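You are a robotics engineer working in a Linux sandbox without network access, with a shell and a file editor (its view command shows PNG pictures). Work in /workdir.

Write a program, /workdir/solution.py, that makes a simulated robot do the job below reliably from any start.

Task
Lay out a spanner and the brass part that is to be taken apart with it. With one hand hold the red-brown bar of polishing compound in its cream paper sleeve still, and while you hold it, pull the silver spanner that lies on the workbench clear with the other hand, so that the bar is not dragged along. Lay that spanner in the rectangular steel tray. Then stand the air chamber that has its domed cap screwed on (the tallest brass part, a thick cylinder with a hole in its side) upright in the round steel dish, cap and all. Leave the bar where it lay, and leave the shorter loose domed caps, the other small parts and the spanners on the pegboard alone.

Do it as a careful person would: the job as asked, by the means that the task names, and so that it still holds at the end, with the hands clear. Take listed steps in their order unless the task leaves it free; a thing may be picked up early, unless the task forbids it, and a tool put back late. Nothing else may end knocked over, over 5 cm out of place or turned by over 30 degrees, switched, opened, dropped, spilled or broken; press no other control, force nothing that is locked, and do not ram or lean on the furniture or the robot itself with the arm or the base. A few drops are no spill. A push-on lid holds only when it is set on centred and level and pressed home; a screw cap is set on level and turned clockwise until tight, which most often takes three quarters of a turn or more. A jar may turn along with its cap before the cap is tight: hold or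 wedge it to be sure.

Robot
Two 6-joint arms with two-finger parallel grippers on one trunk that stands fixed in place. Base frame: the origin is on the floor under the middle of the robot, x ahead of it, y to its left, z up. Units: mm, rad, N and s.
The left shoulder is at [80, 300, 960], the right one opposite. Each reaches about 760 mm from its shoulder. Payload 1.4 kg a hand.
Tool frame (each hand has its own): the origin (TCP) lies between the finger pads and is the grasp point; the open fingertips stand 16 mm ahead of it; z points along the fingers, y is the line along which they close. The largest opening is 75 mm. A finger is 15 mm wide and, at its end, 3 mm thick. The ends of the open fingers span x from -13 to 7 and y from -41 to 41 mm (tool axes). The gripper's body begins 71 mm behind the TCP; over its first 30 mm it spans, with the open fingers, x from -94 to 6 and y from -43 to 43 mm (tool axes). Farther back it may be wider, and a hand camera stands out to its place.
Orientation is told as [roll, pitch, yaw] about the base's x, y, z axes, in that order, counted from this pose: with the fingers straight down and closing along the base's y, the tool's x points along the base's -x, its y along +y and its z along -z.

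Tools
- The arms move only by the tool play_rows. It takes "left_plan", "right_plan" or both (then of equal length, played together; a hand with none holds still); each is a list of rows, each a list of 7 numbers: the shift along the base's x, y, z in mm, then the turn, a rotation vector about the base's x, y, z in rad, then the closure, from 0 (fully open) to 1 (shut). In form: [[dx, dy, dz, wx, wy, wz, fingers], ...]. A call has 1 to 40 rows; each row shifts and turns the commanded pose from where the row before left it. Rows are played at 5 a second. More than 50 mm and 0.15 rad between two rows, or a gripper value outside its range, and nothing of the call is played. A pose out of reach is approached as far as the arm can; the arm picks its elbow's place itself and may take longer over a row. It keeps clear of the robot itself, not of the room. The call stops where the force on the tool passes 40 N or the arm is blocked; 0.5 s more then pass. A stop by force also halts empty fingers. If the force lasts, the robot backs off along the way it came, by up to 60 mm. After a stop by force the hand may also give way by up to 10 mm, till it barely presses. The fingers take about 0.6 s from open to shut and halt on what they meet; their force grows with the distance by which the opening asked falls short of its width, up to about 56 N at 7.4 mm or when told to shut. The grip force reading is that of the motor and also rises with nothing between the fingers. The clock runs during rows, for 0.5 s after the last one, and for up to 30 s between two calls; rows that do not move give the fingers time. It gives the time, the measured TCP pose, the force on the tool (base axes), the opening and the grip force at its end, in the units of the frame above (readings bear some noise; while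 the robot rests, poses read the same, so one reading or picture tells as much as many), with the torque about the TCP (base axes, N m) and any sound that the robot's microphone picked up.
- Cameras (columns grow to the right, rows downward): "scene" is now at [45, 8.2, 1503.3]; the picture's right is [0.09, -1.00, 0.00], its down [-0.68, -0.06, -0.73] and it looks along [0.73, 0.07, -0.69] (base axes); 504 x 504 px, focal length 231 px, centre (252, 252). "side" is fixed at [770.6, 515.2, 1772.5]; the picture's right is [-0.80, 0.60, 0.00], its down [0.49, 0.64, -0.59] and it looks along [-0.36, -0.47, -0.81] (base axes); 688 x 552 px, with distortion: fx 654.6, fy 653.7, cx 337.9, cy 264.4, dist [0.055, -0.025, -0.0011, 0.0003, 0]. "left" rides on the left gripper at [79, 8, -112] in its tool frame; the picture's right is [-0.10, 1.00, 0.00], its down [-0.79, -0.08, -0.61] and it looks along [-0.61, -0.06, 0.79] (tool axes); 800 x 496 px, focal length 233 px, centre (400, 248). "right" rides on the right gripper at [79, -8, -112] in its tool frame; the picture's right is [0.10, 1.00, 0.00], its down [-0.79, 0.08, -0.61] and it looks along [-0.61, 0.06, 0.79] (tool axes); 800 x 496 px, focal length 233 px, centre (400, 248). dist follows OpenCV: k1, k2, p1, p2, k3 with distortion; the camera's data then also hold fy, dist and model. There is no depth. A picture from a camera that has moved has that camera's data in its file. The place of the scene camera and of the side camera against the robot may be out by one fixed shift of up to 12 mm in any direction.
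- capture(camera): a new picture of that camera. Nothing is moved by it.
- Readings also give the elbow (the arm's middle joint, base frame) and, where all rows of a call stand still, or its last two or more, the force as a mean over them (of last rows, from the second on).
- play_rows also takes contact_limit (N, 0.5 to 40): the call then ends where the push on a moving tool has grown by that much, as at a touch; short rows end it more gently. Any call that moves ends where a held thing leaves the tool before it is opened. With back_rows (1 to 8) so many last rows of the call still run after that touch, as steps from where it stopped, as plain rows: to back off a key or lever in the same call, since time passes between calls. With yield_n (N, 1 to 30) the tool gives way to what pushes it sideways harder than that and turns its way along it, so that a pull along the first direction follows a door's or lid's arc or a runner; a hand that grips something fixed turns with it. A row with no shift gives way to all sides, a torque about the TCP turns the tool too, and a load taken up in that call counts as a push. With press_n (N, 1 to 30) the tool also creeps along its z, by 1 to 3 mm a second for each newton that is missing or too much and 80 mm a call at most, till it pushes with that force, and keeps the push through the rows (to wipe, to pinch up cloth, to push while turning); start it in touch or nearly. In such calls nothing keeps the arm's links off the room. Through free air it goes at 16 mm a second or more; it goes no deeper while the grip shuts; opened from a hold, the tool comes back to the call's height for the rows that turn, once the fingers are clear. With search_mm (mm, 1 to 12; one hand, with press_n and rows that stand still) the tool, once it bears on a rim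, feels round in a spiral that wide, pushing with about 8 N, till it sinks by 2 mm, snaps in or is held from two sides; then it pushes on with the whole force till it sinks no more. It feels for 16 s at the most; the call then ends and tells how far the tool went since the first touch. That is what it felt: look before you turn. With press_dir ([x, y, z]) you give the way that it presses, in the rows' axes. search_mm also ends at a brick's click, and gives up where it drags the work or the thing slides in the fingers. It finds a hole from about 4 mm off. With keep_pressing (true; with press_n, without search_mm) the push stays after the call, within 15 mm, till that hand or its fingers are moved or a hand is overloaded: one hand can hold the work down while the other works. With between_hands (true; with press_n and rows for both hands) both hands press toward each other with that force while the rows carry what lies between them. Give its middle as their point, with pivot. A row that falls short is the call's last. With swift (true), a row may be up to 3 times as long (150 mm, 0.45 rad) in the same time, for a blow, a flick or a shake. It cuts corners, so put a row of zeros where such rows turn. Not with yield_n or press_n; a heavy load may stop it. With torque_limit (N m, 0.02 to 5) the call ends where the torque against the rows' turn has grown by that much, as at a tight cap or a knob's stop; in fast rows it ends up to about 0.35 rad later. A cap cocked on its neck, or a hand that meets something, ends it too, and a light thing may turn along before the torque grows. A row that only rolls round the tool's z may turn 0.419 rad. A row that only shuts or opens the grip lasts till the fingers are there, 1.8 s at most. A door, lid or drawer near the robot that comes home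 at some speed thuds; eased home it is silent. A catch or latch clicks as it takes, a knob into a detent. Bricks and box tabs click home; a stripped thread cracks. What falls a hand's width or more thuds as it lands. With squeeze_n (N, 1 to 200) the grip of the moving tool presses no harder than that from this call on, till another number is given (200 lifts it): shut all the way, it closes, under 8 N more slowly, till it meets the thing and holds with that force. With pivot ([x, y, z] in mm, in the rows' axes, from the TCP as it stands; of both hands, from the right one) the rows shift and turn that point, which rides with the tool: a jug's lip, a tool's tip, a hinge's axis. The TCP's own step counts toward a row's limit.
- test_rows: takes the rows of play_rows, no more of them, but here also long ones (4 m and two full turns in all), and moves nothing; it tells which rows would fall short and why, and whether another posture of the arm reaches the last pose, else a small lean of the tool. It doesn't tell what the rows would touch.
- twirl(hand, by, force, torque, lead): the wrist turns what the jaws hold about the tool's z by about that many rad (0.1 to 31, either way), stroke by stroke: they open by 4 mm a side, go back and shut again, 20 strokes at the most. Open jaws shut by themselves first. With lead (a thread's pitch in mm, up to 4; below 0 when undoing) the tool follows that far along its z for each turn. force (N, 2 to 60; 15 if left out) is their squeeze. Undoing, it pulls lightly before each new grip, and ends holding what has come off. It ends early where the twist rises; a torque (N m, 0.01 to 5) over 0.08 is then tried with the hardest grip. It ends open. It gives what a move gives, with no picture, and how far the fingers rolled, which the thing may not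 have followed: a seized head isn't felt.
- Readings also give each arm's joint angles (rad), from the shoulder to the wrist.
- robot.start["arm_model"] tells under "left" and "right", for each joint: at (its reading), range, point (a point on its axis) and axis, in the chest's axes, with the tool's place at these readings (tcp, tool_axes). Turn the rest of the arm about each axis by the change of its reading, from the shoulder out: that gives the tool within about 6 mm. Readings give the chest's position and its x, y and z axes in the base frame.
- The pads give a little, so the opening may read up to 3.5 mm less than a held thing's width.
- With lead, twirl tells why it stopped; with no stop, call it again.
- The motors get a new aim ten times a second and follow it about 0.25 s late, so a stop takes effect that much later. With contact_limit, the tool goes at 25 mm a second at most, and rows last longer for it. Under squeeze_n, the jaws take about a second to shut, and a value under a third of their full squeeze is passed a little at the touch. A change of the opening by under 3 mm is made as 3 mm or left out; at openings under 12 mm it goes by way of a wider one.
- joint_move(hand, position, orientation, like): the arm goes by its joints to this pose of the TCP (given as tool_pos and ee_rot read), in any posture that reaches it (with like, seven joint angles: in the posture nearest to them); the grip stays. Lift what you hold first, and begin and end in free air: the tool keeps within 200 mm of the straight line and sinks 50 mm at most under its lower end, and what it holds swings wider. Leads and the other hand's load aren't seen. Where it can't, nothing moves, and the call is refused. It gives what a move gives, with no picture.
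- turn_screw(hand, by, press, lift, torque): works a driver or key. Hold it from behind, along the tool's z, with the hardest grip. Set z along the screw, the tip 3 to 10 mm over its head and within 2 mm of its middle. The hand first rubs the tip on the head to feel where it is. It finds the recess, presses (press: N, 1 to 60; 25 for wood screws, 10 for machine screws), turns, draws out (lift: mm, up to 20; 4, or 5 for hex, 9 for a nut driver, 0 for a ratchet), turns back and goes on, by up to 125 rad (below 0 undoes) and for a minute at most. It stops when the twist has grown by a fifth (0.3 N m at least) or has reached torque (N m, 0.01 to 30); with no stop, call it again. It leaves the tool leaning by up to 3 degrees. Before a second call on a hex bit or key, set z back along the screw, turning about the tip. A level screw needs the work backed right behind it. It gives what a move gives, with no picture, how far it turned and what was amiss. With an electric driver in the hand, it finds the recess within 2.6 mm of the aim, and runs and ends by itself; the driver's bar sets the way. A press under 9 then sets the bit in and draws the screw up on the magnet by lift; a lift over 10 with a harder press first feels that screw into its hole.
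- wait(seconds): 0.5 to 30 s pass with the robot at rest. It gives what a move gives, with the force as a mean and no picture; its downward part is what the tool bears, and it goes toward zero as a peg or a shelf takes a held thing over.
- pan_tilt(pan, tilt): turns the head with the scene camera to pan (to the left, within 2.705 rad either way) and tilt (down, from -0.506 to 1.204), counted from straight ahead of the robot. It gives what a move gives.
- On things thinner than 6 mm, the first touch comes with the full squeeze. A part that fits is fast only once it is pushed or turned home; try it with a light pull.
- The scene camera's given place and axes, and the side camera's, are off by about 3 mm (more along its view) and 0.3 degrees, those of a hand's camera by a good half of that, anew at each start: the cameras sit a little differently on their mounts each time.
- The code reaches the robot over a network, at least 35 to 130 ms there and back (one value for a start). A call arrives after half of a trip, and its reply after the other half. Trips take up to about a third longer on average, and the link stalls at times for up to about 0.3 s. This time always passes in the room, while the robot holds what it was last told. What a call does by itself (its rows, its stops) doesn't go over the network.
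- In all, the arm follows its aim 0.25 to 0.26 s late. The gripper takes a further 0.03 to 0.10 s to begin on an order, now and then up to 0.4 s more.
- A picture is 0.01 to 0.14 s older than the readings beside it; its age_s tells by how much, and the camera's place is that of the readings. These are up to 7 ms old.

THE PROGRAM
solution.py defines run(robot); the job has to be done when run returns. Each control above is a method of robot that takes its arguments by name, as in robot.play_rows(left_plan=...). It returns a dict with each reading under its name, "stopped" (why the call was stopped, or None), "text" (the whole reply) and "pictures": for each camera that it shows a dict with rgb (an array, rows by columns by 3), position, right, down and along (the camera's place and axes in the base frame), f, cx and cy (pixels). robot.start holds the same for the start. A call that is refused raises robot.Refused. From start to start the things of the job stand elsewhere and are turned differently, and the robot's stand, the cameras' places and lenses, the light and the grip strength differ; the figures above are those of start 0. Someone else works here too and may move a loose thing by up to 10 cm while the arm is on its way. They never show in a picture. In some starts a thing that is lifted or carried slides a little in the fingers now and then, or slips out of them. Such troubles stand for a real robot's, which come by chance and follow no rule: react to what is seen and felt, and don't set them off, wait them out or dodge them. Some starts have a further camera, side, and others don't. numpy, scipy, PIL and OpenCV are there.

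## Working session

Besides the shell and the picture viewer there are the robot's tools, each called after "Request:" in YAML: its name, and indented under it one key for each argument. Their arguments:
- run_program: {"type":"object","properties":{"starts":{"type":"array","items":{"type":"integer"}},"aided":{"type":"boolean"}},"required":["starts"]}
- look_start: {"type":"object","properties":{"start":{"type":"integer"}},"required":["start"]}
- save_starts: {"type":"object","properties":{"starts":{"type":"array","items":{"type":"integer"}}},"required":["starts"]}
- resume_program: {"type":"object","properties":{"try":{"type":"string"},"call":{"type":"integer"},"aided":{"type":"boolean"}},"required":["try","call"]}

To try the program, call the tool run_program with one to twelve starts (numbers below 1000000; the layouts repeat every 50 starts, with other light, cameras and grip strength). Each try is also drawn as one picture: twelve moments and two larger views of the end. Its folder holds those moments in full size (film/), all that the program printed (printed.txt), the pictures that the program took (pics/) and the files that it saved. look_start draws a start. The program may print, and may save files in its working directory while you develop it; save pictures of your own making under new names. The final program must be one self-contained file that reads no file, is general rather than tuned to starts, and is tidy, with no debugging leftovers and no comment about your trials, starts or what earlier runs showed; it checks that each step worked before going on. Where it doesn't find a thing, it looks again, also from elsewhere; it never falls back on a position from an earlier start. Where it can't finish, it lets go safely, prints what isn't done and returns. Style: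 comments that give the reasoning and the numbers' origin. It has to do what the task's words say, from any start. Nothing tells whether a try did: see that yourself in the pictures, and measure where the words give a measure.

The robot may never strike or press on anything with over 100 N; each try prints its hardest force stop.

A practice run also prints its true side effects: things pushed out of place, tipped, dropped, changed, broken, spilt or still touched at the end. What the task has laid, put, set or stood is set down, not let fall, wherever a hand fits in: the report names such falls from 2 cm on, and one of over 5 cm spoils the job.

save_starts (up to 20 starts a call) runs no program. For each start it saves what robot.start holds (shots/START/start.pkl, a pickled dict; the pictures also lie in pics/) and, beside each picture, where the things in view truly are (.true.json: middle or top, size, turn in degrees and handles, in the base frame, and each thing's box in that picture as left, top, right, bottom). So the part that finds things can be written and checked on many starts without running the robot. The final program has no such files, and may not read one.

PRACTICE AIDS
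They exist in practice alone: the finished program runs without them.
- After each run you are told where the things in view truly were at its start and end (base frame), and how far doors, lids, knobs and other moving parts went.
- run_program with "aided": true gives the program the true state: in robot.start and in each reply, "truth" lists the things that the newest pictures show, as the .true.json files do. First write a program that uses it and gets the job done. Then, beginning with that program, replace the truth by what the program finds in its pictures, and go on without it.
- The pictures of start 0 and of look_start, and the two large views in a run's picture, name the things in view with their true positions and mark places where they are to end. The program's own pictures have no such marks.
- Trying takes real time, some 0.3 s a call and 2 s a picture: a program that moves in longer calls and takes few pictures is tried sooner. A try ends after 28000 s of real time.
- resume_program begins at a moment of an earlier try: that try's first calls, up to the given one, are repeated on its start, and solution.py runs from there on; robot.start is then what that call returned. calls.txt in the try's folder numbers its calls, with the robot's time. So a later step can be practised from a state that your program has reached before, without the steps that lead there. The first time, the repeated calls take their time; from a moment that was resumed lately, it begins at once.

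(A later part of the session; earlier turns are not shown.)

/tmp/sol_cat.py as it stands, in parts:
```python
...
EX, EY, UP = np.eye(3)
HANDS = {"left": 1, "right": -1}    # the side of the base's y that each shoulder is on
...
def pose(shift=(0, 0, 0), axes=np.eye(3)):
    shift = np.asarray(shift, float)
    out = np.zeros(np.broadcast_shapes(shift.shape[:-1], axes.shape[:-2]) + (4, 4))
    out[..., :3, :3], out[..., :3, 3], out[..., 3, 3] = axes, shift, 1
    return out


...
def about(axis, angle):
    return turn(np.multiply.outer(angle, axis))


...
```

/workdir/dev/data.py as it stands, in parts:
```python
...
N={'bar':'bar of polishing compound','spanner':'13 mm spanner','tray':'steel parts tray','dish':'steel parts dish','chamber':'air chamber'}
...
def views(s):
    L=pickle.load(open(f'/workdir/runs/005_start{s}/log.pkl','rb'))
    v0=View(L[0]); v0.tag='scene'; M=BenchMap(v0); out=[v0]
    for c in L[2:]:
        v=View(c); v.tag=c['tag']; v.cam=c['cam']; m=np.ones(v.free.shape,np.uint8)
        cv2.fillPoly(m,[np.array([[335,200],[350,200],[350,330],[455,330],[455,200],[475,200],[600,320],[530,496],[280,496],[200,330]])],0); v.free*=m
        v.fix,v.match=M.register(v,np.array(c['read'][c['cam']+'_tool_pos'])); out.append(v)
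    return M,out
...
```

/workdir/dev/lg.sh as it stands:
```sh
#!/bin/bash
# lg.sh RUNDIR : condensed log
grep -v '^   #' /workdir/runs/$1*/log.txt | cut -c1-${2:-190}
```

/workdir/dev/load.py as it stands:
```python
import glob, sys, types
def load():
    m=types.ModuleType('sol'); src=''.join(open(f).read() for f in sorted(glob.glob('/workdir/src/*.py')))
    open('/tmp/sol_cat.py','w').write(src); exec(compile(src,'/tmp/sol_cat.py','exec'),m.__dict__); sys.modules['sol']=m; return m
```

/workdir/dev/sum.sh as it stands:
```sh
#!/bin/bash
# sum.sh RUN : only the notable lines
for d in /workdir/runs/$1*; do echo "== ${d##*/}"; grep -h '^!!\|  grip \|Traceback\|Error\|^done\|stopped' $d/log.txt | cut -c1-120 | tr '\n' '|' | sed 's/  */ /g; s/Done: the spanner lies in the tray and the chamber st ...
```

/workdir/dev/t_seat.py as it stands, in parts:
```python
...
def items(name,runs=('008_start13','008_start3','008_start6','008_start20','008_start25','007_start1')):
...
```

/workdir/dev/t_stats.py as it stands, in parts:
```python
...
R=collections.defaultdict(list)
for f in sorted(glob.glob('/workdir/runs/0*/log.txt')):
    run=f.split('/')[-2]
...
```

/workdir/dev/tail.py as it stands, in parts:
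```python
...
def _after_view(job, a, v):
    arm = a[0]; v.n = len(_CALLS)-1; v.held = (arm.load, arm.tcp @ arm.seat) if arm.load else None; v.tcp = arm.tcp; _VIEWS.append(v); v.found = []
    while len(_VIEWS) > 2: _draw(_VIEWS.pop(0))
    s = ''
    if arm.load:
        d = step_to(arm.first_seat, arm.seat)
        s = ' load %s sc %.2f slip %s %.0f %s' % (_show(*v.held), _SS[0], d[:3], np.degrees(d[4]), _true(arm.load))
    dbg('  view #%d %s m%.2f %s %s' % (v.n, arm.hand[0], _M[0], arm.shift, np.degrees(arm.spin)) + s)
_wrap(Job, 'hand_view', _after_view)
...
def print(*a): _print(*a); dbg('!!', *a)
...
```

Request:
run_program:
  starts: [204,209,213,214,210]
  aided: true

```text
start 204: the program ran to its end; ended at 1581 s after 305 calls; force stops 0; side effects: 13 mm spanner was let fall 3 cm into its place; picture: runs/027_start204/film.png
truly, at the start (base frame, mm): bar of polishing compound middle [515.0, 117.0, 893.0], turned 11.0 degrees; 13 mm spanner middle [399.0, -21.0, 884.0], turned -84.0 degrees; parts tray top [506.0, -273.0, 884.0], turned 89.0 degrees; air chamber middle [500.0, 240.0, 901.0], turned -90.0 degrees; dish top [421.0, 482.0, 894.0], turned -127.0 degrees; domed cap middle [500.0, 240.0, 942.0], turned -90.0 degrees; steel parts dish middle [421.0, 482.0, 901.0], turned -127.0 degrees; threaded pipe nipple middle [588.0, 298.0, 886.0], turned -77.0 degrees; threaded pipe nipple middle [593.0, 286.0, 886.0], turned -77.0 degrees; threaded pipe nipple middle [599.0, 274.0, 886.0], turned -77.0 degrees; brass tube brush middle [460.0, -689.0, 887.0], turned -98.0 degrees; threaded pipe nipple middle [602.0, 260.0, 886.0], turned -81.0 degrees; threaded pipe nipple middle [603.0, 247.0, 886.0], turned -81.0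 degrees; threaded pipe nipple middle [609.0, 235.0, 886.0], turned -79.0 degrees; threaded pipe nipple middle [610.0, 222.0, 886.0], turned -80.0 degrees; threaded pipe nipple middle [612.0, 209.0, 886.0], turned -79.0 degrees
truly, at the end (base frame, mm): bar of polishing compound middle [516.0, 116.0, 893.0], turned 10.0 degrees; 13 mm spanner middle [431.0, -238.0, 900.0], turned 167.0 degrees; parts tray top [506.0, -273.0, 884.0], turned 89.0 degrees; air chamber middle [500.0, 240.0, 901.0], turned -90.0 degrees; dish top [421.0, 482.0, 894.0], turned -127.0 degrees; domed cap middle [500.0, 240.0, 942.0], turned -90.0 degrees; hand pump middle [630.0, -330.0, 1003.0], slid to -0.0 (shut 0.0, open 40.0); clamp ram middle [640.0, -230.0, 1050.0], slid to 0.0 (shut 0.0, open 32.0); steel parts tray middle [506.0, -273.0, 891.0], turned 89.0 degrees; clamp lever middle [660.0, -208.0, 1090.0], turned to 0.0 degrees (shut 0.0, open 90.0); sealing pad middle [640.0, -230.0, 983.0], slid to -0.0 (shut 0.0, open 13.0); threaded pipe nipple middle [588.0, 298.0, 886.0], turned -77.0 degrees; threaded pipe nipple middle [593.0, 286.0, 886.0], turned -77.0 degrees; threaded pipe nipple middle [599.0, 274.0, 886.0], turned -77.0 degrees; threaded pipe nipple middle [602.0, 260.0, 886.0], turned -81.0 degrees; threaded pipe nipple middle [603.0, 247.0, 886.0], turned -81.0 degrees
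truly, parts that move: bristles of the tube brush slides from 0 (shut) to 3 (open) mm: -0 at the start, -0 to -0 on the way, -0 at the end; hand pump slides from 0 (shut) to 40 (open) mm: -0 at the start, -0 to -0 on the way, -0 at the end; vent button slides from 0 (shut) to 4 (open) mm: -0 at the start, -0 to -0 on the way, -0 at the end; clamp ram slides from 0 (shut) to 32 (open) mm: 0 at the start, 0 to 0 on the way, 0 at the end; clamp lever turns from 0 (shut) to 90 (open) degrees: 0 at the start, 0 to 0 on the way, 0 at the end; sealing pad slides from 0 (shut) to 13 (open) mm: -0 at the start, -0 to -0 on the way, -0 at the end; brass wire wheel turns from 0 (shut) to 360 (open) degrees: 0 at the start, 0 to 0 on the way, 0 at the end; polisher start button slides from 0 (shut) to 4 (open) mm: -0 at the start, -0 to -0 on the way, -0 at the end
Trying again: the spanner has moved.
Trying again: the spanner has slipped out.
Trying again: the spanner has slipped out.
Trying again: the spanner is nowhere to be seen.
Trying again: the spanner is nowhere to be seen.
Trying again: the spanner is nowhere to be seen.
Trying again: the spanner is nowhere to be seen.
Trying again: the spanner is nowhere to be seen.
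Trying again: the spanner is nowhere to be seen.
Trying again: the spanner is nowhere to be seen.
Trying again: the spanner is nowhere to be seen.
Trying again: the spanner is nowhere to be seen.
Trying again: the spanner is nowhere to be seen.
Trying again: the spanner is nowhere to be seen.
Trying again: the spanner is nowhere to be seen.
Trying again: the spanner is nowhere to be seen.
Trying again: the spanner is nowhere to be seen.
Trying again: the spanner is nowhere to be seen.
Trying again: the spanner is nowhere to be seen.
Trying again: the spanner is nowhere to be seen.
Not done, as the spanner is nowhere to be seen: the spanner is not in the tray and the chamber is not in the dish.

start 209: the program ran to its end; ended at 188 s after 103 calls; force stops 0; side effects: none; picture: runs/027_start209/film.png
truly, at the start (base frame, mm): bar of polishing compound middle [564.0, -40.0, 893.0], turned 42.0 degrees; 13 mm spanner middle [509.0, -173.0, 884.0], turned -158.0 degrees; parts tray top [438.0, -449.0, 884.0], turned 121.0 degrees; air chamber middle [550.0, 90.0, 901.0], turned -90.0 degrees; dish top [477.0, 336.0, 894.0], turned 11.0 degrees; steel parts dish middle [477.0, 336.0, 901.0], turned 11.0 degrees; steel parts tray middle [438.0, -449.0, 891.0], turned 121.0 degrees; domed cap middle [550.0, 90.0, 942.0], turned -90.0 degrees; threaded pipe nipple middle [638.0, 148.0, 886.0], turned -77.0 degrees; threaded pipe nipple middle [643.0, 136.0, 886.0], turned -77.0 degrees; threaded pipe nipple middle [649.0, 124.0, 886.0], turned -77.0 degrees; vent button middle [670.0, -435.0, 912.0], slid to -0.0 (shut 0.0, open 4.0); threaded pipe nipple middle [652.0, 110.0, 886.0], turned -81.0 degrees; threaded pipe nipple middle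 [679.0, 164.0, 886.0], turned -73.0 degrees; threaded pipe nipple middle [653.0, 97.0, 886.0], turned -81.0 degrees; sealing pad middle [690.0, -380.0, 983.0], slid to -0.0 (shut 0.0, open 13.0)
truly, at the end (base frame, mm): bar of polishing compound middle [568.0, -43.0, 893.0], turned 42.0 degrees; 13 mm spanner middle [437.0, -448.0, 888.0], turned 91.0 degrees; parts tray top [438.0, -449.0, 884.0], turned 121.0 degrees; air chamber middle [550.0, 90.0, 901.0], turned -90.0 degrees; dish top [477.0, 336.0, 894.0], turned 11.0 degrees; steel parts dish middle [477.0, 336.0, 901.0], turned 11.0 degrees; steel parts tray middle [438.0, -449.0, 891.0], turned 121.0 degrees; clamp ram middle [690.0, -380.0, 1050.0], slid to 0.0 (shut 0.0, open 32.0); domed cap middle [550.0, 90.0, 942.0], turned -90.0 degrees; clamp lever middle [710.0, -358.0, 1090.0], turned to 0.0 degrees (shut 0.0, open 90.0); sealing pad middle [690.0, -380.0, 983.0], slid to -0.0 (shut 0.0, open 13.0); hand pump middle [680.0, -480.0, 1003.0], slid to -0.0 (shut 0.0, open 40.0); threaded pipe nipple middle [638.0, 148.0, 886.0], turned -77.0 degrees; vent button middle [670.0, -435.0, 912.0], slid to -0.0 (shut 0.0, open 4.0); threaded pipe nipple middle [643.0, 136.0, 886.0], turned -77.0 degrees; threaded pipe nipple middle [649.0, 124.0, 886.0], turned -77.0 degrees
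truly, parts that move: vent button slides from 0 (shut) to 4 (open) mm: -0 at the start, -0 to -0 on the way, -0 at the end; sealing pad slides from 0 (shut) to 13 (open) mm: -0 at the start, -0 to -0 on the way, -0 at the end; clamp ram slides from 0 (shut) to 32 (open) mm: 0 at the start, 0 to 0 on the way, 0 at the end; hand pump slides from 0 (shut) to 40 (open) mm: -0 at the start, -0 to -0 on the way, -0 at the end; clamp lever turns from 0 (shut) to 90 (open) degrees: 0 at the start, 0 to 0 on the way, 0 at the end
Trying again: the bar has moved.
Trying again: the spanner has slipped out.
Done: the spanner lies in the tray and the chamber stands in the dish.

start 213: the program ran to its end; ended at 176 s after 108 calls; force stops 0; side effects: none; picture: runs/027_start213/film.png
truly, at the start (base frame, mm): bar of polishing compound middle [537.0, 67.0, 893.0], turned 4.0 degrees; 13 mm spanner middle [611.0, -91.0, 884.0], turned 28.0 degrees; parts tray top [607.0, -264.0, 884.0], turned 123.0 degrees; air chamber middle [650.0, 190.0, 901.0], turned -90.0 degrees; dish top [524.0, 279.0, 894.0], turned 95.0 degrees; steel parts tray middle [607.0, -264.0, 891.0], turned 123.0 degrees; steel parts dish middle [524.0, 279.0, 901.0], turned 95.0 degrees; domed cap middle [650.0, 190.0, 942.0], turned -90.0 degrees; tin of wax middle [730.0, -470.0, 891.0], turned -90.0 degrees; lid of the wax tin middle [730.0, -470.0, 900.0], turned -90.0 degrees; vent button middle [770.0, -335.0, 912.0], slid to -0.0 (shut 0.0, open 4.0); sealing pad middle [790.0, -280.0, 983.0], slid to -0.0 (shut 0.0, open 13.0); hand pump middle [780.0, -380.0, 1003.0], slid to -0.0 (shut 0.0, open 40.0); clamp ram middle [790.0, -280.0, 1050.0], slid to 0.0 (shut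 0.0, open 32.0); threaded pipe nipple middle [738.0, 248.0, 886.0], turned -77.0 degrees; threaded pipe nipple middle [743.0, 236.0, 886.0], turned -77.0 degrees
truly, at the end (base frame, mm): bar of polishing compound middle [538.0, 67.0, 893.0], turned 4.0 degrees; 13 mm spanner middle [609.0, -278.0, 888.0], turned -28.0 degrees; parts tray top [610.0, -277.0, 884.0], turned 121.0 degrees; air chamber middle [650.0, 190.0, 901.0], turned -90.0 degrees; dish top [524.0, 279.0, 894.0], turned 95.0 degrees; steel parts dish middle [524.0, 279.0, 901.0], turned 95.0 degrees; steel parts tray middle [610.0, -277.0, 891.0], turned 121.0 degrees; domed cap middle [650.0, 190.0, 942.0], turned -90.0 degrees; clamp ram middle [790.0, -280.0, 1050.0], slid to 0.0 (shut 0.0, open 32.0); hand pump middle [780.0, -380.0, 1003.0], slid to -0.0 (shut 0.0, open 40.0); sealing pad middle [790.0, -280.0, 983.0], slid to -0.0 (shut 0.0, open 13.0); clamp lever middle [810.0, -258.0, 1090.0], turned to 0.0 degrees (shut 0.0, open 90.0); threaded pipe nipple middle [738.0, 248.0, 886.0], turned -77.0 degrees; threaded pipe nipple middle [743.0, 236.0, 886.0], turned -77.0 degrees; vent button middle [770.0, -335.0, 912.0], slid to -0.0 (shut 0.0, open 4.0); threaded pipe nipple middle [749.0, 224.0, 886.0], turned -77.0 degrees
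truly, parts that move: vent button slides from 0 (shut) to 4 (open) mm: -0 at the start, -0 to -0 on the way, -0 at the end; sealing pad slides from 0 (shut) to 13 (open) mm: -0 at the start, -0 to -0 on the way, -0 at the end; hand pump slides from 0 (shut) to 40 (open) mm: -0 at the start, -0 to -0 on the way, -0 at the end; clamp ram slides from 0 (shut) to 32 (open) mm: 0 at the start, 0 to 0 on the way, 0 at the end; clamp lever turns from 0 (shut) to 90 (open) degrees: 0 at the start, 0 to 0 on the way, 0 at the end
Trying again: the bar has moved.
Trying again: the spanner has slipped out.
Done: the spanner lies in the tray and the chamber stands in the dish.

start 214: the program ran to its end; ended at 1557 s after 292 calls; force stops 0; side effects: none; picture: runs/027_start214/film.png
truly, at the start (base frame, mm): bar of polishing compound middle [441.0, 164.0, 893.0], turned -80.0 degrees; 13 mm spanner middle [430.0, -60.0, 884.0], turned -156.0 degrees; parts tray top [463.0, -247.0, 884.0], turned -50.0 degrees; air chamber middle [550.0, 240.0, 901.0], turned -90.0 degrees; dish top [464.0, 474.0, 894.0], turned -154.0 degrees; steel parts tray middle [463.0, -247.0, 891.0], turned -50.0 degrees; steel parts dish middle [464.0, 474.0, 901.0], turned -154.0 degrees; domed cap middle [550.0, 240.0, 942.0], turned -90.0 degrees; threaded pipe nipple middle [638.0, 298.0, 886.0], turned -77.0 degrees; threaded pipe nipple middle [643.0, 286.0, 886.0], turned -77.0 degrees; threaded pipe nipple middle [649.0, 274.0, 886.0], turned -77.0 degrees; tin of wax middle [630.0, -420.0, 891.0], turned -90.0 degrees; lid of the wax tin middle [630.0, -420.0, 900.0], turned -90.0 degrees; threaded pipe nipple middle [652.0, 260.0, 886.0], turned -81.0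 degrees; threaded pipe nipple middle [653.0, 247.0, 886.0], turned -81.0 degrees; threaded pipe nipple middle [659.0, 235.0, 886.0], turned -79.0 degrees
truly, at the end (base frame, mm): bar of polishing compound middle [439.0, 163.0, 893.0], turned -80.0 degrees; 13 mm spanner middle [452.0, -227.0, 906.0], turned 168.0 degrees; parts tray top [463.0, -247.0, 884.0], turned -50.0 degrees; air chamber middle [550.0, 240.0, 901.0], turned -90.0 degrees; dish top [464.0, 474.0, 894.0], turned -154.0 degrees; domed cap middle [550.0, 240.0, 942.0], turned -90.0 degrees; steel parts tray middle [463.0, -247.0, 891.0], turned -50.0 degrees; hand pump middle [680.0, -330.0, 1003.0], slid to -0.0 (shut 0.0, open 40.0); steel parts dish middle [464.0, 474.0, 901.0], turned -154.0 degrees; clamp ram middle [690.0, -230.0, 1050.0], slid to 0.0 (shut 0.0, open 32.0); threaded pipe nipple middle [638.0, 298.0, 886.0], turned -77.0 degrees; threaded pipe nipple middle [643.0, 286.0, 886.0], turned -77.0 degrees; threaded pipe nipple middle [649.0, 274.0, 886.0], turned -77.0 degrees; threaded pipe nipple middle [652.0, 260.0, 886.0], turned -81.0 degrees; threaded pipe nipple middle [653.0, 247.0, 886.0], turned -81.0 degrees; sealing pad middle [690.0, -230.0, 983.0], slid to -0.0 (shut 0.0, open 13.0)
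truly, parts that move: vent button slides from 0 (shut) to 4 (open) mm: -0 at the start, -0 to -0 on the way, -0 at the end; hand pump slides from 0 (shut) to 40 (open) mm: -0 at the start, -0 to -0 on the way, -0 at the end; sealing pad slides from 0 (shut) to 13 (open) mm: -0 at the start, -0 to -0 on the way, -0 at the end; clamp ram slides from 0 (shut) to 32 (open) mm: 0 at the start, 0 to 0 on the way, 0 at the end; clamp lever turns from 0 (shut) to 90 (open) degrees: 0 at the start, 0 to 0 on the way, 0 at the end; gauge needle turns from 0 (shut) to 275 (open) degrees: -0 at the start, -0 to -0 on the way, -0 at the end
Trying again: the bar has moved.
Trying again: the spanner has slipped out.
Trying again: the spanner is nowhere to be seen.
Trying again: the spanner is nowhere to be seen.
Trying again: the spanner is nowhere to be seen.
Trying again: the spanner is nowhere to be seen.
Trying again: the spanner is nowhere to be seen.
Trying again: the spanner is nowhere to be seen.
Trying again: the spanner is nowhere to be seen.
Trying again: the spanner is nowhere to be seen.
Trying again: the spanner is nowhere to be seen.
Trying again: the spanner is nowhere to be seen.
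Trying again: the spanner is nowhere to be seen.
Trying again: the spanner is nowhere to be seen.
Trying again: the spanner is nowhere to be seen.
Trying again: the spanner is nowhere to be seen.
Trying again: the spanner is nowhere to be seen.
Trying again: the spanner is nowhere to be seen.
Trying again: the spanner is nowhere to be seen.
Trying again: the spanner is nowhere to be seen.
Not done, as the spanner is nowhere to be seen: the spanner is not in the tray and the chamber is not in the dish.

start 210: the program ran to its end; ended at 1410 s after 352 calls; force stops 0; side effects: 13 mm spanner was let fall 3 cm into its place; picture: runs/027_start210/film.png
truly, at the start (base frame, mm): bar of polishing compound middle [407.0, 21.0, 893.0], turned 44.0 degrees; 13 mm spanner middle [599.0, -7.0, 884.0], turned -94.0 degrees; parts tray top [540.0, -236.0, 884.0], turned 36.0 degrees; air chamber middle [550.0, 190.0, 901.0], turned -90.0 degrees; dish top [436.0, 231.0, 894.0], turned -177.0 degrees; steel parts dish middle [436.0, 231.0, 901.0], turned -177.0 degrees; steel parts tray middle [540.0, -236.0, 891.0], turned 36.0 degrees; domed cap middle [550.0, 190.0, 942.0], turned -90.0 degrees; threaded pipe nipple middle [638.0, 248.0, 886.0], turned -77.0 degrees; threaded pipe nipple middle [643.0, 236.0, 886.0], turned -77.0 degrees; threaded pipe nipple middle [649.0, 224.0, 886.0], turned -77.0 degrees; threaded pipe nipple middle [652.0, 210.0, 886.0], turned -81.0 degrees; threaded pipe nipple middle [653.0, 197.0, 886.0], turned -81.0 degrees; threaded pipe nipple middle [659.0, 185.0, 886.0], turned -79.0 degrees; threaded pipe nipple middle [660.0, 172.0, 886.0], turned -80.0 degrees; tin of wax middle [630.0, -470.0, 891.0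], turned -90.0 degrees
truly, at the end (base frame, mm): bar of polishing compound middle [404.0, 24.0, 893.0], turned 45.0 degrees; 13 mm spanner middle [541.0, -221.0, 897.0], turned -162.0 degrees; parts tray top [540.0, -236.0, 884.0], turned 36.0 degrees; air chamber middle [550.0, 190.0, 901.0], turned -90.0 degrees; dish top [436.0, 231.0, 894.0], turned -177.0 degrees; steel parts dish middle [436.0, 231.0, 901.0], turned -177.0 degrees; domed cap middle [550.0, 190.0, 942.0], turned -90.0 degrees; steel parts tray middle [540.0, -236.0, 891.0], turned 36.0 degrees; clamp ram middle [690.0, -280.0, 1050.0], slid to 0.0 (shut 0.0, open 32.0); hand pump middle [680.0, -380.0, 1003.0], slid to -0.0 (shut 0.0, open 40.0); sealing pad middle [690.0, -280.0, 983.0], slid to -0.0 (shut 0.0, open 13.0); clamp lever middle [710.0, -258.0, 1090.0], turned to 0.0 degrees (shut 0.0, open 90.0); threaded pipe nipple middle [638.0, 248.0, 886.0], turned -77.0 degrees; threaded pipe nipple middle [643.0, 236.0, 886.0], turned -77.0 degrees; vent button middle [670.0, -335.0, 912.0], slid to -0.0 (shut 0.0, open 4.0); threaded pipe nipple middle [649.0, 224.0, 886.0], turned -77.0 degrees
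truly, parts that move: vent button slides from 0 (shut) to 4 (open) mm: -0 at the start, -0 to -0 on the way, -0 at the end; parts scale tare button slides from 0 (shut) to 2 (open) mm: -0 at the start, -0 to -0 on the way, -0 at the end; sealing pad slides from 0 (shut) to 13 (open) mm: -0 at the start, -0 to -0 on the way, -0 at the end; hand pump slides from 0 (shut) to 40 (open) mm: -0 at the start, -0 to -0 on the way, -0 at the end; clamp ram slides from 0 (shut) to 32 (open) mm: 0 at the start, 0 to 0 on the way, 0 at the end; clamp lever turns from 0 (shut) to 90 (open) degrees: 0 at the start, 0 to 0 on the way, 0 at the end; cleaner timer turns from 0 (shut) to 270 (open) degrees: 0 at the start, 0 to 0 on the way, 0 at the end
Trying again: the bar has moved.
Trying again: the spanner first had to be raked within reach.
Trying again: the spanner has slipped out.
Trying again: the spanner has slipped out.
Trying again: the spanner is nowhere to be seen.
Trying again: the spanner has slipped out.
Trying again: the spanner is nowhere to be seen.
Trying again: the spanner is nowhere to be seen.
Trying again: the spanner is nowhere to be seen.
Trying again: the spanner is nowhere to be seen.
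Trying again: the spanner is nowhere to be seen.
Trying again: the spanner is nowhere to be seen.
Trying again: the spanner is nowhere to be seen.
Trying again: the spanner is nowhere to be seen.
Trying again: the spanner is nowhere to be seen.
Trying again: the spanner is nowhere to be seen.
Trying again: the spanner is nowhere to be seen.
Trying again: the spanner is nowhere to be seen.
Trying again: the spanner is nowhere to be seen.
Trying again: the spanner is nowhere to be seen.
Not done, as the spanner is nowhere to be seen: the spanner is not in the tray and the chamber is not in the dish.
```

```bash
cd /workdir && ls -la runs/027*/calls.pkl; for r in 204 214 210; do echo == $r; dev/lg.sh 027_start$r 190 | grep -v 'found bar\|found dish\|found chamber\|travel\|MISSING [dcb]\|found tray\|look bar\|look tray\|release_bar\| find\|recover' | awk '/DROP/{p=1} p' | grep -v 'view #[0-9]* [lr] m[^l]*$' | awk '/nowhere/{n++} n<2 || (n<3 && /grip|slip|look|found/)' | head -42; done
```

```text
-rw-r--r-- 1 agent agent 152878171 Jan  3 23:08 runs/027_start204/calls.pkl
-rw-r--r-- 1 agent agent  31578387 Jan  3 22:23 runs/027_start209/calls.pkl
-rw-r--r-- 1 agent agent 147150679 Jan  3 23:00 runs/027_start210/calls.pkl
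-rw-r--r-- 1 agent agent  31598098 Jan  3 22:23 runs/027_start213/calls.pkl
-rw-r--r-- 1 agent agent 157568532 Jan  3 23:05 runs/027_start214/calls.pkl
== 204
  DROP at row 20
!! Trying again: the spanner has slipped out.
  MISSING spanner [388.7 -58.1 879.7] y-83 t0 edge 0.02 score 0.01 true [ 431. -238.  900.] y167 t12
  MISSING spanner [388.7 -58.1 879.7] y-83 t0 edge 0.02 score 0.01 true [ 431. -238.  900.] y167 t12
  MISSING spanner [388.7 -58.1 879.7] y-83 t0 edge 0.01 score 0.01 true [ 431. -238.  900.] y167 t12
!! Trying again: the spanner is nowhere to be seen.
  MISSING spanner [388.7 -58.1 879.7] y-83 t0 edge 0.01 score 0.00 true [ 431. -238.  900.] y167 t12
  MISSING spanner [388.7 -58.1 879.7] y-83 t0 edge 0.00 score 0.00 true [ 431. -238.  900.] y167 t12
  MISSING spanner [388.7 -58.1 879.7] y-83 t0 edge 0.00 score 0.00 true [ 431. -238.  900.] y167 t12
== 214
  DROP at row 7
!! Trying again: the spanner has slipped out.
  MISSING spanner [435.4 -57.8 880. ] y-155 t0 edge 0.02 score 0.01 true [ 452. -227.  906.] y168 t1
  MISSING spanner [435.4 -57.8 880. ] y-155 t0 edge 0.01 score 0.00 true [ 452. -227.  906.] y168 t1
  MISSING spanner [435.4 -57.8 880. ] y-155 t0 edge 0.02 score 0.01 true [ 452. -227.  906.] y168 t1
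!! Trying again: the spanner is nowhere to be seen.
  MISSING spanner [435.4 -57.8 880. ] y-155 t0 edge 0.03 score 0.01 true [ 452. -227.  906.] y168 t1
  MISSING spanner [435.4 -57.8 880. ] y-155 t0 edge 0.02 score 0.01 true [ 452. -227.  906.] y168 t1
  MISSING spanner [435.4 -57.8 880. ] y-155 t0 edge 0.03 score 0.01 true [ 452. -227.  906.] y168 t1
== 210
  DROP at row 9
!! Trying again: the spanner has slipped out.
  MISSING spanner [558.7 -13.1 879.7] y-117 t0 edge -0.03 score -0.01 true [ 541. -221.  897.] y-162 t7
  MISSING spanner [558.7 -13.1 879.7] y-117 t0 edge -0.02 score -0.01 true [ 541. -221.  897.] y-162 t7
  MISSING spanner [558.7 -13.1 879.7] y-117 t0 edge -0.03 score -0.01 true [ 541. -221.  897.] y-162 t7
!! Trying again: the spanner is nowhere to be seen.
  MISSING spanner [558.7 -13.1 879.7] y-117 t0 edge 0.01 score 0.00 true [ 541. -221.  897.] y-162 t7
  MISSING spanner [558.7 -13.1 879.7] y-117 t0 edge 0.01 score 0.00 true [ 541. -221.  897.] y-162 t7
  MISSING spanner [558.7 -13.1 879.7] y-117 t0 edge 0.01 score 0.00 true [ 541. -221.  897.] y-162 t7
```

```bash
cd /workdir && dev/sum.sh 027 | sed 's/|!! Trying again: the spanner is nowhere to be seen.//g'; dev/lg.sh 027_start210 190 | grep 'spanner' | grep -v 'recover\|take' | head -50 | cut -c1-175; cat dev/t_drop.py; cat dev/t_rim.py | head -40
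```

```text
== 027_start204
!! BELIEF spanner [ 23.5 -39.8 0. ]| grip u0 z17 yaw-0 tilt0 pitch20| grip u4 z17 yaw180 tilt0 pitch24|!! Trying again: the spanner has moved.| grip u4 z17 yaw180 tilt0 pitch24| #55 r n12 d[ 0. -120. 0.] -> [398.6 -95.4 905.3] F[0.2 0. 0.8] op0.0 g46 stopped in row 7 (right hand): the hel|!! Trying again: the spanner has slipped out.| grip u4 z17 yaw180 tilt0 pitch24|!! Trying again: the spanner has slipped out.|!! Not done, as the spanner is nowhere to be seen: the spanner is not in the tray and the chamber is not in the dish.|done 3034s 670MB gaps {'arm': (8, 52)}|
== 027_start209
!! BELIEF spanner [-43. 13.6 0. ]|!! BELIEF bar [-35. -33. 0.]| grip u24 z27 yaw180 tilt24 pitch-0|!! Trying again: the bar has moved.| grip u48 z29 yaw180 tilt24 pitch-10| grip u4 z17 yaw180 tilt0 pitch40|!! Trying again: the spanner has slipped out.| grip u4 z17 yaw180 tilt0 pitch24|!! OK.|done 313s 355MB gaps {'tray': (2, 72)}|
== 027_start210
!! BELIEF spanner [-82.9 -22.3 0. ]|!! BELIEF bar [41.1 43.9 0. ]| grip u48 z21 yaw-0 tilt-6 pitch20|!! Trying again: the bar has moved.| grip u0 z20 yaw-0 tilt-6 pitch10| grip RAKE right u43 v16 yaw135 tilt0 pitch48|!! Trying again: the spanner first had to be raked within reach.| grip u19 z18 yaw172 tilt6 pitch40| #82 r n5 d[ 0. 0. 38.9] -> [540.6 -21.2 947.4] F[-0.1 0.5 -0.8] op0.0 g3 stopped in row 5 (right hand): the held |!! Trying again: the spanner has slipped out.| grip u19 z18 yaw172 tilt6 pitch40| #113 r n5 d[ 0. 0. 40.5] -> [554.3 -45.6 939.8] F[-1.1 -0.8 -0.2] op0.0 g15 stopped in row 5 (right hand): the hel|!! Trying again: the spanner has slipped out.| grip u0 z20 yaw180 tilt6 pitch10| grip u4 z17 yaw180 tilt0 pitch40|!! Trying again: the spanner has slipped out.|!! Not done, as the spanner is nowhere to be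 seen: the spanner is not in the tray and the chamber is not in the dish.|done 2505s 637MB gaps {'arm': (2, 54)}|
== 027_start213
!! BELIEF spanner [-12.7 86.5 0. ]|!! BELIEF bar [ 8.9 51.4 0. ]| grip u-48 z17 yaw-0 tilt0 pitch40|!! Trying again: the bar has moved.| grip u0 z17 yaw-0 tilt0 pitch30| grip u-11 z17 yaw-0 tilt0 pitch32|!! Trying again: the spanner has slipped out.| grip u4 z17 yaw-0 tilt0 pitch32|!! OK.|done 343s 360MB gaps {'tray': (2, 76)}|
== 027_start214
!! BELIEF spanner [31.2 47.3 0. ]|!! BELIEF bar [-13.5 44.5 0. ]| grip u0 z20 yaw0 tilt6 pitch10|!! Trying again: the bar has moved.| grip u0 z17 yaw-0 tilt0 pitch20| grip u4 z17 yaw180 tilt0 pitch16|!! Trying again: the spanner has slipped out.|!! Not done, as the spanner is nowhere to be seen: the spanner is not in the tray and the chamber is not in the dish.|done 2831s 658MB gaps {}|
  found spanner [603.5   1.9 880. ] y-94 t0 edge 0.52 score 0.44 true [599.  -7. 884.] y-94 t1
!! BELIEF spanner [-82.9 -22.3   0. ]
  found spanner [603.7   2.2 880. ] y-94 t0 edge 0.53 score 0.45 true [599.  -7. 884.] y-94 t1
  look spanner [603.    2.2 880. ] y-94 t0 edge 0.57 col 0.81 free 1.00 true [599.  -7. 884.] y-94 t1
  look spanner [603.7   2.4 880. ] y-94 t0 edge 0.50 col 0.81 free 1.00 true [599.  -7. 884.] y-94 t1
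  predicted spanner [571.1  12.8 880. ] y-121 t0
!! Trying again: the spanner first had to be raked within reach.
  found spanner [534.6   1.8 879.7] y-101 t0 edge 0.55 score 0.50 true [532.  -7. 884.] y-102 t1
  look spanner [533.9   2.1 879.7] y-102 t0 edge 0.53 col 1.00 free 1.00 true [532.  -7. 884.] y-102 t1
  look spanner [534.6   3.  879.7] y-102 t0 edge 0.44 col 0.99 free 1.00 true [532.  -7. 884.] y-102 t1
!! Trying again: the spanner has slipped out.
  found spanner [546.9  11.6 879.7] y-109 t0 edge 0.51 score 0.41 true [543.   2. 884.] y-110 t1
  look spanner [547.9  10.9 879.7] y-109 t0 edge 0.52 col 1.00 free 1.00 true [543.   2. 884.] y-110 t1
  look spanner [547.6  11.9 879.7] y-110 t0 edge 0.53 col 0.94 free 1.00 true [543.   2. 884.] y-110 t1
!! Trying again: the spanner has slipped out.
  MISSING spanner [547.6  11.9 879.7] y-110 t0 edge 0.04 score 0.01 true [555. -23. 884.] y-117 t1
  MISSING spanner [547.6  11.9 879.7] y-110 t0 edge 0.05 score 0.01 true [555. -23. 884.] y-117 t1
  MISSING spanner [547.6  11.9 879.7] y-110 t0 edge 0.03 score 0.01 true [555. -23. 884.] y-117 t1
!! Trying again: the spanner is nowhere to be seen.
  found spanner [559.7 -14.2 879.7] y-118 t0 edge 0.52 score 0.47 true [555. -23. 884.] y-117 t1
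  look spanner [560.1 -13.5 879.7] y-117 t0 edge 0.50 col 0.93 free 1.00 true [555. -23. 884.] y-117 t1
  look spanner [558.7 -13.1 879.7] y-117 t0 edge 0.46 col 0.84 free 1.00 true [555. -23. 884.] y-117 t1
  view #166 r m0.72 [-0.4  9.1  8.6] [ 2.7 -2.4 -2.9] load spanner [545.5 -40.  921.3] y-116 t0 sc 0.55 slip [-0.5  3.2 -0.2] -1 true [543. -50. 924.] y-117 t1
!! Trying again: the spanner has slipped out.
  MISSING spanner [558.7 -13.1 879.7] y-117 t0 edge -0.03 score -0.01 true [ 541. -221.  897.] y-162 t7
  MISSING spanner [558.7 -13.1 879.7] y-117 t0 edge -0.02 score -0.01 true [ 541. -221.  897.] y-162 t7
  MISSING spanner [558.7 -13.1 879.7] y-117 t0 edge -0.03 score -0.01 true [ 541. -221.  897.] y-162 t7
!! Trying again: the spanner is nowhere to be seen.
  MISSING spanner [558.7 -13.1 879.7] y-117 t0 edge 0.01 score 0.00 true [ 541. -221.  897.] y-162 t7
  MISSING spanner [558.7 -13.1 879.7] y-117 t0 edge 0.01 score 0.00 true [ 541. -221.  897.] y-162 t7
  MISSING spanner [558.7 -13.1 879.7] y-117 t0 edge 0.01 score 0.00 true [ 541. -221.  897.] y-162 t7
!! Trying again: the spanner is nowhere to be seen.
  MISSING spanner [558.7 -13.1 879.7] y-117 t0 edge -0.00 score -0.00 true [ 541. -221.  897.] y-162 t7
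  MISSING spanner [558.7 -13.1 879.7] y-117 t0 edge 0.00 score 0.00 true [ 541. -221.  897.] y-162 t7
  MISSING spanner [558.7 -13.1 879.7] y-117 t0 edge 0.00 score 0.00 true [ 541. -221.  897.] y-162 t7
!! Trying again: the spanner is nowhere to be seen.
  MISSING spanner [558.7 -13.1 879.7] y-117 t0 edge 0.01 score 0.00 true [ 541. -221.  897.] y-162 t7
  MISSING spanner [558.7 -13.1 879.7] y-117 t0 edge 0.00 score 0.00 true [ 541. -221.  897.] y-162 t7
  MISSING spanner [558.7 -13.1 879.7] y-117 t0 edge 0.00 score 0.00 true [ 541. -221.  897.] y-162 t7
!! Trying again: the spanner is nowhere to be seen.
  MISSING spanner [558.7 -13.1 879.7] y-117 t0 edge -0.00 score -0.00 true [ 541. -221.  897.] y-162 t7
  MISSING spanner [558.7 -13.1 879.7] y-117 t0 edge -0.00 score -0.00 true [ 541. -221.  897.] y-162 t7
  MISSING spanner [558.7 -13.1 879.7] y-117 t0 edge 0.00 score 0.00 true [ 541. -221.  897.] y-162 t7
!! Trying again: the spanner is nowhere to be seen.
  MISSING spanner [558.7 -13.1 879.7] y-117 t0 edge 0.00 score 0.00 true [ 541. -221.  897.] y-162 t7
  MISSING spanner [558.7 -13.1 879.7] y-117 t0 edge 0.00 score 0.00 true [ 541. -221.  897.] y-162 t7
  MISSING spanner [558.7 -13.1 879.7] y-117 t0 edge 0.00 score 0.00 true [ 541. -221.  897.] y-162 t7
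!! Trying again: the spanner is nowhere to be seen.
  MISSING spanner [558.7 -13.1 879.7] y-117 t0 edge 0.00 score 0.00 true [ 541. -221.  897.] y-162 t7
  MISSING spanner [558.7 -13.1 879.7] y-117 t0 edge 0.00 score 0.00 true [ 541. -221.  897.] y-162 t7
from states import *
R=next(runs('018_start51')); job=R.job
st={s['n']:s for s in R.S}
arm=R.set(st[33]); job.touched.add('chamber'); job.room.front_edge=360
R.n=32; hv=job.head_view(); R.n=33; v=job.hand_view(arm); R.n=34; v2=job.hand_view(job.arms[1]); V=[hv,v,v2]
S=job.shape_of('chamber'); mid=pose((530,0,BENCH))
for k in range(2):
  for up in (mid,mid@TOPPLED):
    t=time.time(); F=search(S,V[k:]+V[:k],up,(220,600),job.bench.vacant); F.sort(key=lambda f:-f.score)
    print(k,'%.1fs'%(time.time()-t))
    for f in F[:4]: print('   e%.2f s%.2f'%f[1:],R.err('chamber',f.pose),f.pose[:3,2])
from scipy.spatial.transform import Rotation
t=R.true('chamber'); c=np.array(t['centre']); cap=np.array([457,347,941.]); ax=unit(cap-c); c=c+R.offset(c)
Tt=pose(c-21*ax,turn(unit(np.cross(UP,ax))*np.arccos(ax[2])))
print('true',likeness(S,V,Tt[None],.25),colour_fit(S,V,Tt[None]))
f=polish(SHAPES['chamber'],V,Tt); print('plain',f[1:],R.err('chamber',f.pose))
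f=polish(S,V,Tt); print('settled',f[1:],R.err('chamber',f.pose),R.err('chamber',S.varied(Tt,np.zeros((1,3)))[0]))
print(job.things['dish'][:3,3])
ims=[crop(v,S,[F[0].pose,Tt,f.pose],k=6 if v is hv else 3,pad=20 if v is hv else 60) for v in V[:2]]
save('/tmp/o.png',tile(ims,2))
import sys,glob,pickle,numpy as np
sys.path.insert(0,'/workdir')
from solution import *
NM={'spanner':'13 mm spanner','tray':'steel parts tray','dish':'steel parts dish','chamber':'air chamber'}
res={}
for d in sorted(glob.glob('/workdir/runs/02[0234]_*')):
    try: C=pickle.load(open(d+'/calls.pkl','rb')); V=pickle.load(open(d+'/views.pkl','rb'))
    except Exception: continue
    truth={}; k=0
    for v in V:
        while k<=v['n']:
            for t in C[k][2].get('truth') or []: truth[t['name']]=t
            k+=1
        if not (v['held'] and len(v['found'])==1): continue
        name,H=v['held']; home=HOMES[name]; n,kw,r=C[v['n']]; hand=kw['camera']
        tr=np.array(truth[NM[home]]['centre'])-truth[NM[name]]['centre']
        if np.hypot(*tr[:2])>45 or H[2,2]<.9: continue
        out=[]
        for mode in (0,1):
            w=View(r['pictures'][hand]); w.camera=v['camera']; w.ground=np.zeros((760,350,3),np.float32)
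            if mode==0: w.free=np.float32(v['free'])
            else:
                for p in hand_parts([c[2][hand+'_opening'] for c in C[:v['n']] if hand+'_opening' in c[2]][-1])[:3]: w.hide(carried(v['tcp'],p))
                w.hide(swollen(apply(H,SHAPES[name].solid),0))
            mid=apply(H,np.array([[0,0,21. if name=='chamber' else 4]]))[0]
            start=v['found'][0].copy(); start[:2,3]=mid[:2]+tr[:2]
            s=max([polish(SHAPES[home],[w],st,.005) for st in (start,v['found'][0])],key=lambda s:s.edges)
            out+= [np.hypot(*((place(s.pose)-mid)-tr)[:2]), s.edges]
        res.setdefault(home,[]).append(out)
        if max(out[0],out[2])>7: print(d[-12:],v['n'],home,np.round(out,2))
for h,a in res.items(): a=np.array(a); print(h,len(a),'mean',a.mean(0).round(2),'p90',np.percentile(a,90,0).round(2),'min edges',a.min(0).round(2))
```

```bash
cd /workdir/dev && export OMP_NUM_THREADS=1 OPENBLAS_NUM_THREADS=1; mkdir -p cache/finds; cat > mk_finds.py <<'EOF'
# mk_finds.py RUNS : save each find after the survey (head + hand views) as a small case
from data import *
import re
for pat in sys.argv[1:]:
  for d in sorted(glob.glob('/workdir/runs/'+pat+'*')):
    try: C=pickle.load(open(d+'/calls.pkl','rb')); V={v['n']:v for v in pickle.load(open(d+'/views.pkl','rb'))}
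    except Exception: continue
    log=open(d+'/log.txt').read(); things={}
    for m in re.finditer(r'found (\w+) \[(.*?)\] y(-?\d+)',log):
        things.setdefault(m[1],pose([float(x) for x in m[2].split()],about(UP,np.radians(int(m[3])))))
    heads=[i for i,c in enumerate(C) if c[0]=='capture' and c[1]['camera']=='scene']; seen={}
    for h in heads[1:]:
        ns=[n for n in (h+1,h+2) if n in V and V[n]['tcp'][2,3]>1050 and C[n-1][0]=='capture']; tr={}; rd={}
        for c in C[:h+3]:
            for t in c[2].get('truth') or []: tr[t['name']]=t
        for c in C[:h]: rd.update({k:v for k,v in c[2].items() if k.split('_')[0] in HANDS})
        key=(tuple(tr[N['spanner']]['centre']),tuple(tr[N['chamber']]['centre']),len(ns)); seen[key]=seen.get(key,0)+1
        if seen[key]>3 or not ns or any(V[n]['held'] for n in (h+1,h+2) if n in V): continue
        now=dict(things)
        for m in re.finditer(r'found (bar|tray|dish) \[(.*?)\] y(-?\d+)',log[:log.index('view #%d '%ns[-1])+900]):
            now[m[1]]=pose([float(x) for x in m[2].split()],about(UP,np.radians(int(m[3]))))
        case=dict(first=C[heads[0]][2]['pictures']['scene'],head=C[h][2]['pictures']['scene'],hands=[(C[n][2]['pictures'][C[n][1]['camera']],V[n]['camera'],V[n]['free']) for n in ns],read=rd,things0=things,things=now,truth={k:tr[v] for k,v in N.items()})
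        f='%s_%03d'%(d.split('/')[-1],h); pickle.dump(case,open('cache/finds/'+f+'.pkl','wb')); t=case['truth']
        print(f,len(ns),t['spanner']['centre'],t['spanner']['tilt'],t['chamber']['centre'][2],t['chamber']['tilt'],end=' | ')
    del C,V
EOF
python mk_finds.py 017 018 019 020 021 022 023 024 025 027 | fold -w 4000; du -sh cache/finds
```

```text
017_start102_075 2 [433.0, -268.0, 888.0] 1 901.0 0 | 017_start18_071 2 [467.0, -291.0, 888.0] 1 901.0 0 | 017_start56_050 1 [546.0, -198.0, 884.0] 1 901.0 0 | 017_start56_095 2 [453.0, -329.0, 888.0] 1 901.0 0 | 017_start66_071 2 [547.0, -202.0, 888.0] 1 901.0 0 | 018_start109_011 2 [509.0, -173.0, 884.0] 1 901.0 0 | 018_start13_011 2 [611.0, -91.0, 884.0] 1 901.0 0 | 018_start23_011 2 [562.0, -127.0, 884.0] 1 901.0 0 | 018_start54_011 2 [399.0, -21.0, 884.0] 1 901.0 0 | 018_start56_011 2 [600.0, -175.0, 884.0] 1 901.0 0 | 020_start19_066 2 [522.0, -281.0, 888.0] 1 901.0 0 | 020_start21_065 2 [470.0, -316.0, 888.0] 1 901.0 0 | 020_start53_069 2 [425.0, -310.0, 888.0] 1 901.0 0 | 021_start169_011 2 [580.0, -75.0, 884.0] 1 901.0 0 | 021_start169_035 2 [580.0, -75.0, 884.0] 1 895.0 90 | 021_start170_011 2 [547.0, -141.0, 884.0] 1 901.0 0 | 021_start170_034 2 [547.0, -141.0, 884.0] 1 895.0 90 | 021_start171_011 2 [527.0, -115.0, 884.0] 1 901.0 0 | 021_start171_034 2 [527.0, -115.0, 884.0] 1 916.0 69 | 021_start172_011 2 [642.0, -95.0, 884.0] 1 901.0 0 | 021_start172_033 2 [642.0, -95.0, 884.0] 1 909.0 90 | 021_start172_055 2 [642.0, -95.0, 884.0] 1 909.0 90 | 021_start174_011 2 [461.0, -32.0, 884.0] 1 901.0 0 | 021_start174_034 2 [461.0, -32.0, 884.0] 1 901.0 0 | 021_start175_011 2 [532.0, -32.0, 884.0] 1 901.0 0 | 021_start175_034 2 [532.0, -32.0, 884.0] 1 909.0 90 | 022_start22_049 1 [644.0, -100.0, 884.0] 1 901.0 0 |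 022_start22_100 2 [475.0, -404.0, 888.0] 1 901.0 0 | 022_start24_071 2 [519.0, -291.0, 888.0] 1 901.0 0 | 022_start25_072 2 [546.0, -223.0, 888.0] 1 901.0 0 | 022_start25_096 2 [546.0, -223.0, 888.0] 1 901.0 0 | 022_start26_076 2 [448.0, -333.0, 888.0] 1 901.0 0 | 022_start27_051 1 [538.0, -69.0, 884.0] 1 901.0 0 | 022_start27_096 2 [532.0, -194.0, 888.0] 1 901.0 0 | 022_start28_070 2 [503.0, -346.0, 888.0] 1 901.0 0 | 023_start200_075 2 [619.0, -290.0, 888.0] 1 901.0 0 | 023_start202_068 2 [438.0, -267.0, 888.0] 1 901.0 0 | 023_start212_115 2 [612.0, -302.0, 888.0] 1 901.0 0 | 023_start217_106 2 [599.0, -204.0, 888.0] 1 901.0 0 | 024_start207_017 2 [467.0, -93.0, 884.0] 1 901.0 0 | 024_start207_086 2 [534.0, -308.0, 888.0] 1 901.0 0 | 025_start204_030 1 [399.0, -21.0, 884.0] 1 901.0 0 | 025_start204_056 1 [486.0, -224.0, 904.0] 2 901.0 0 | 025_start204_099 2 [481.0, -221.0, 900.0] 9 901.0 0 | 025_start204_128 2 [478.0, -221.0, 900.0] 9 901.0 0 | 025_start204_155 2 [484.0, -220.0, 900.0] 9 901.0 0 | 025_start204_182 2 [486.0, -219.0, 900.0] 9 901.0 0 | 025_start204_209 2 [488.0, -218.0, 900.0] 9 901.0 0 | 025_start204_238 2 [489.0, -218.0, 900.0] 9 901.0 0 | 025_start209_017 2 [509.0, -173.0, 884.0] 1 901.0 0 | 025_start209_058 1 [453.0, -379.0, 904.0] 3 901.0 0 | 025_start209_100 2 [463.0, -381.0, 904.0] 2 901.0 0 | 025_start209_147 2 [483.0, -451.0, 888.0] 1 901.0 0 | 025_start210_018 2 [599.0, -7.0, 884.0] 1 901.0 0 | 025_start210_051 1 [617.0, -9.0, 884.0] 1 901.0 0 | 025_start210_076 1 [633.0, -12.0, 884.0] 1 901.0 0 | 025_start210_098 1 [652.0, -19.0, 884.0] 1 901.0 0 | 025_start210_123 1 [666.0, -21.0, 884.0] 1 901.0 0 | 025_start210_144 1 [677.0, -25.0, 884.0] 1 901.0 0 | 025_start210_167 1 [690.0, -31.0, 884.0] 1 901.0 0 | 025_start210_173 2 [690.0, -31.0, 884.0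] 1 901.0 0 | 025_start210_176 2 [690.0, -31.0, 884.0] 1 901.0 0 | 025_start210_179 2 [690.0, -31.0, 884.0] 1 901.0 0 | 025_start211_021 2 [418.0, 41.0, 884.0] 1 901.0 0 | 025_start211_066 1 [439.0, -155.0, 884.0] 1 901.0 0 | 025_start211_110 2 [473.0, -246.0, 888.0] 1 901.0 0 | 025_start213_031 1 [611.0, -91.0, 884.0] 1 901.0 0 | 025_start213_061 1 [587.0, -223.0, 906.0] 1 901.0 0 | 025_start213_106 2 [604.0, -225.0, 905.0] 2 901.0 0 | 025_start213_134 2 [620.0, -223.0, 901.0] 9 901.0 0 | 025_start213_157 2 [613.0, -226.0, 900.0] 8 901.0 0 | 025_start213_188 2 [632.0, -225.0, 901.0] 9 901.0 0 | 025_start213_220 2 [648.0, -223.0, 901.0] 9 901.0 0 | 025_start213_245 2 [652.0, -221.0, 903.0] 10 901.0 0 | 025_start214_034 1 [430.0, -60.0, 884.0] 1 901
.0 0 | 025_start214_062 1 [444.0, -179.0, 904.0] 2 901.0 0 | 025_start214_103 2 [455.0, -174.0, 904.0] 2 901.0 0 | 025_start214_130 2 [456.0, -172.0, 904.0] 2 901.0 0 | 025_start214_159 2 [473.0, -158.0, 884.0] 1 901.0 0 | 025_start214_200 2 [462.0, -267.0, 888.0] 1 901.0 0 | 027_start204_036 1 [399.0, -21.0, 884.0] 1 901.0 0 | 027_start204_061 1 [395.0, -62.0, 884.0] 1 901.0 0 | 027_start204_087 1 [431.0, -238.0, 900.0] 12 901.0 0 | 027_start204_098 2 [431.0, -238.0, 900.0] 12 901.0 0 | 027_start204_111 2 [431.0, -238.0, 900.0] 12 901.0 0 | 027_start204_124 2 [431.0, -238.0, 900.0] 12 901.0 0 | 027_start209_018 2 [509.0, -173.0, 884.0] 1 901.0 0 | 027_start209_061 1 [450.0, -398.0, 904.0] 1 901.0 0 | 027_start209_101 2 [437.0, -448.0, 888.0] 1 901.0 0 | 027_start210_022 2 [599.0, -7.0, 884.0] 1 901.0 0 | 027_start210_057 1 [532.0, -7.0, 884.0] 1 901.0 0 | 027_start210_087 1 [543.0, 2.0, 884.0] 1 901.0 0 | 027_start210_119 1 [555.0, -23.0, 884.0] 1 901.0 0 | 027_start210_130 2 [555.0, -23.0, 884.0] 1 901.0 0 | 027_start210_173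 1 [541.0, -221.0, 897.0] 7 901.0 0 | 027_start210_184 2 [541.0, -221.0, 897.0] 7 901.0 0 | 027_start210_197 2 [541.0, -221.0, 897.0] 7 901.0 0 | 027_start210_210 2 [541.0, -221.0, 897.0] 7 901.0 0 | 027_start213_018 2 [611.0, -91.0, 884.0] 1 901.0 0 | 027_start213_062 1 [585.0, -200.0, 904.0] 1 901.0 0 | 027_start213_106 2 [609.0, -278.0, 888.0] 1 901.0 0 | 027_start214_018 2 [430.0, -60.0, 884.0] 1 901.0 0 | 027_start214_061 1 [452.0, -227.0, 906.0] 1 901.0 0 | 027_start214_072 2 [452.0, -227.0, 906.0] 1 901.0 0 | 027_start214_085 2 [452.0, -227.0, 906.0] 1 901.0 0 | 027_start214_098 2 [452.0, -227.0, 906.0] 1 901.0 0 | 435M	cache/finds
```

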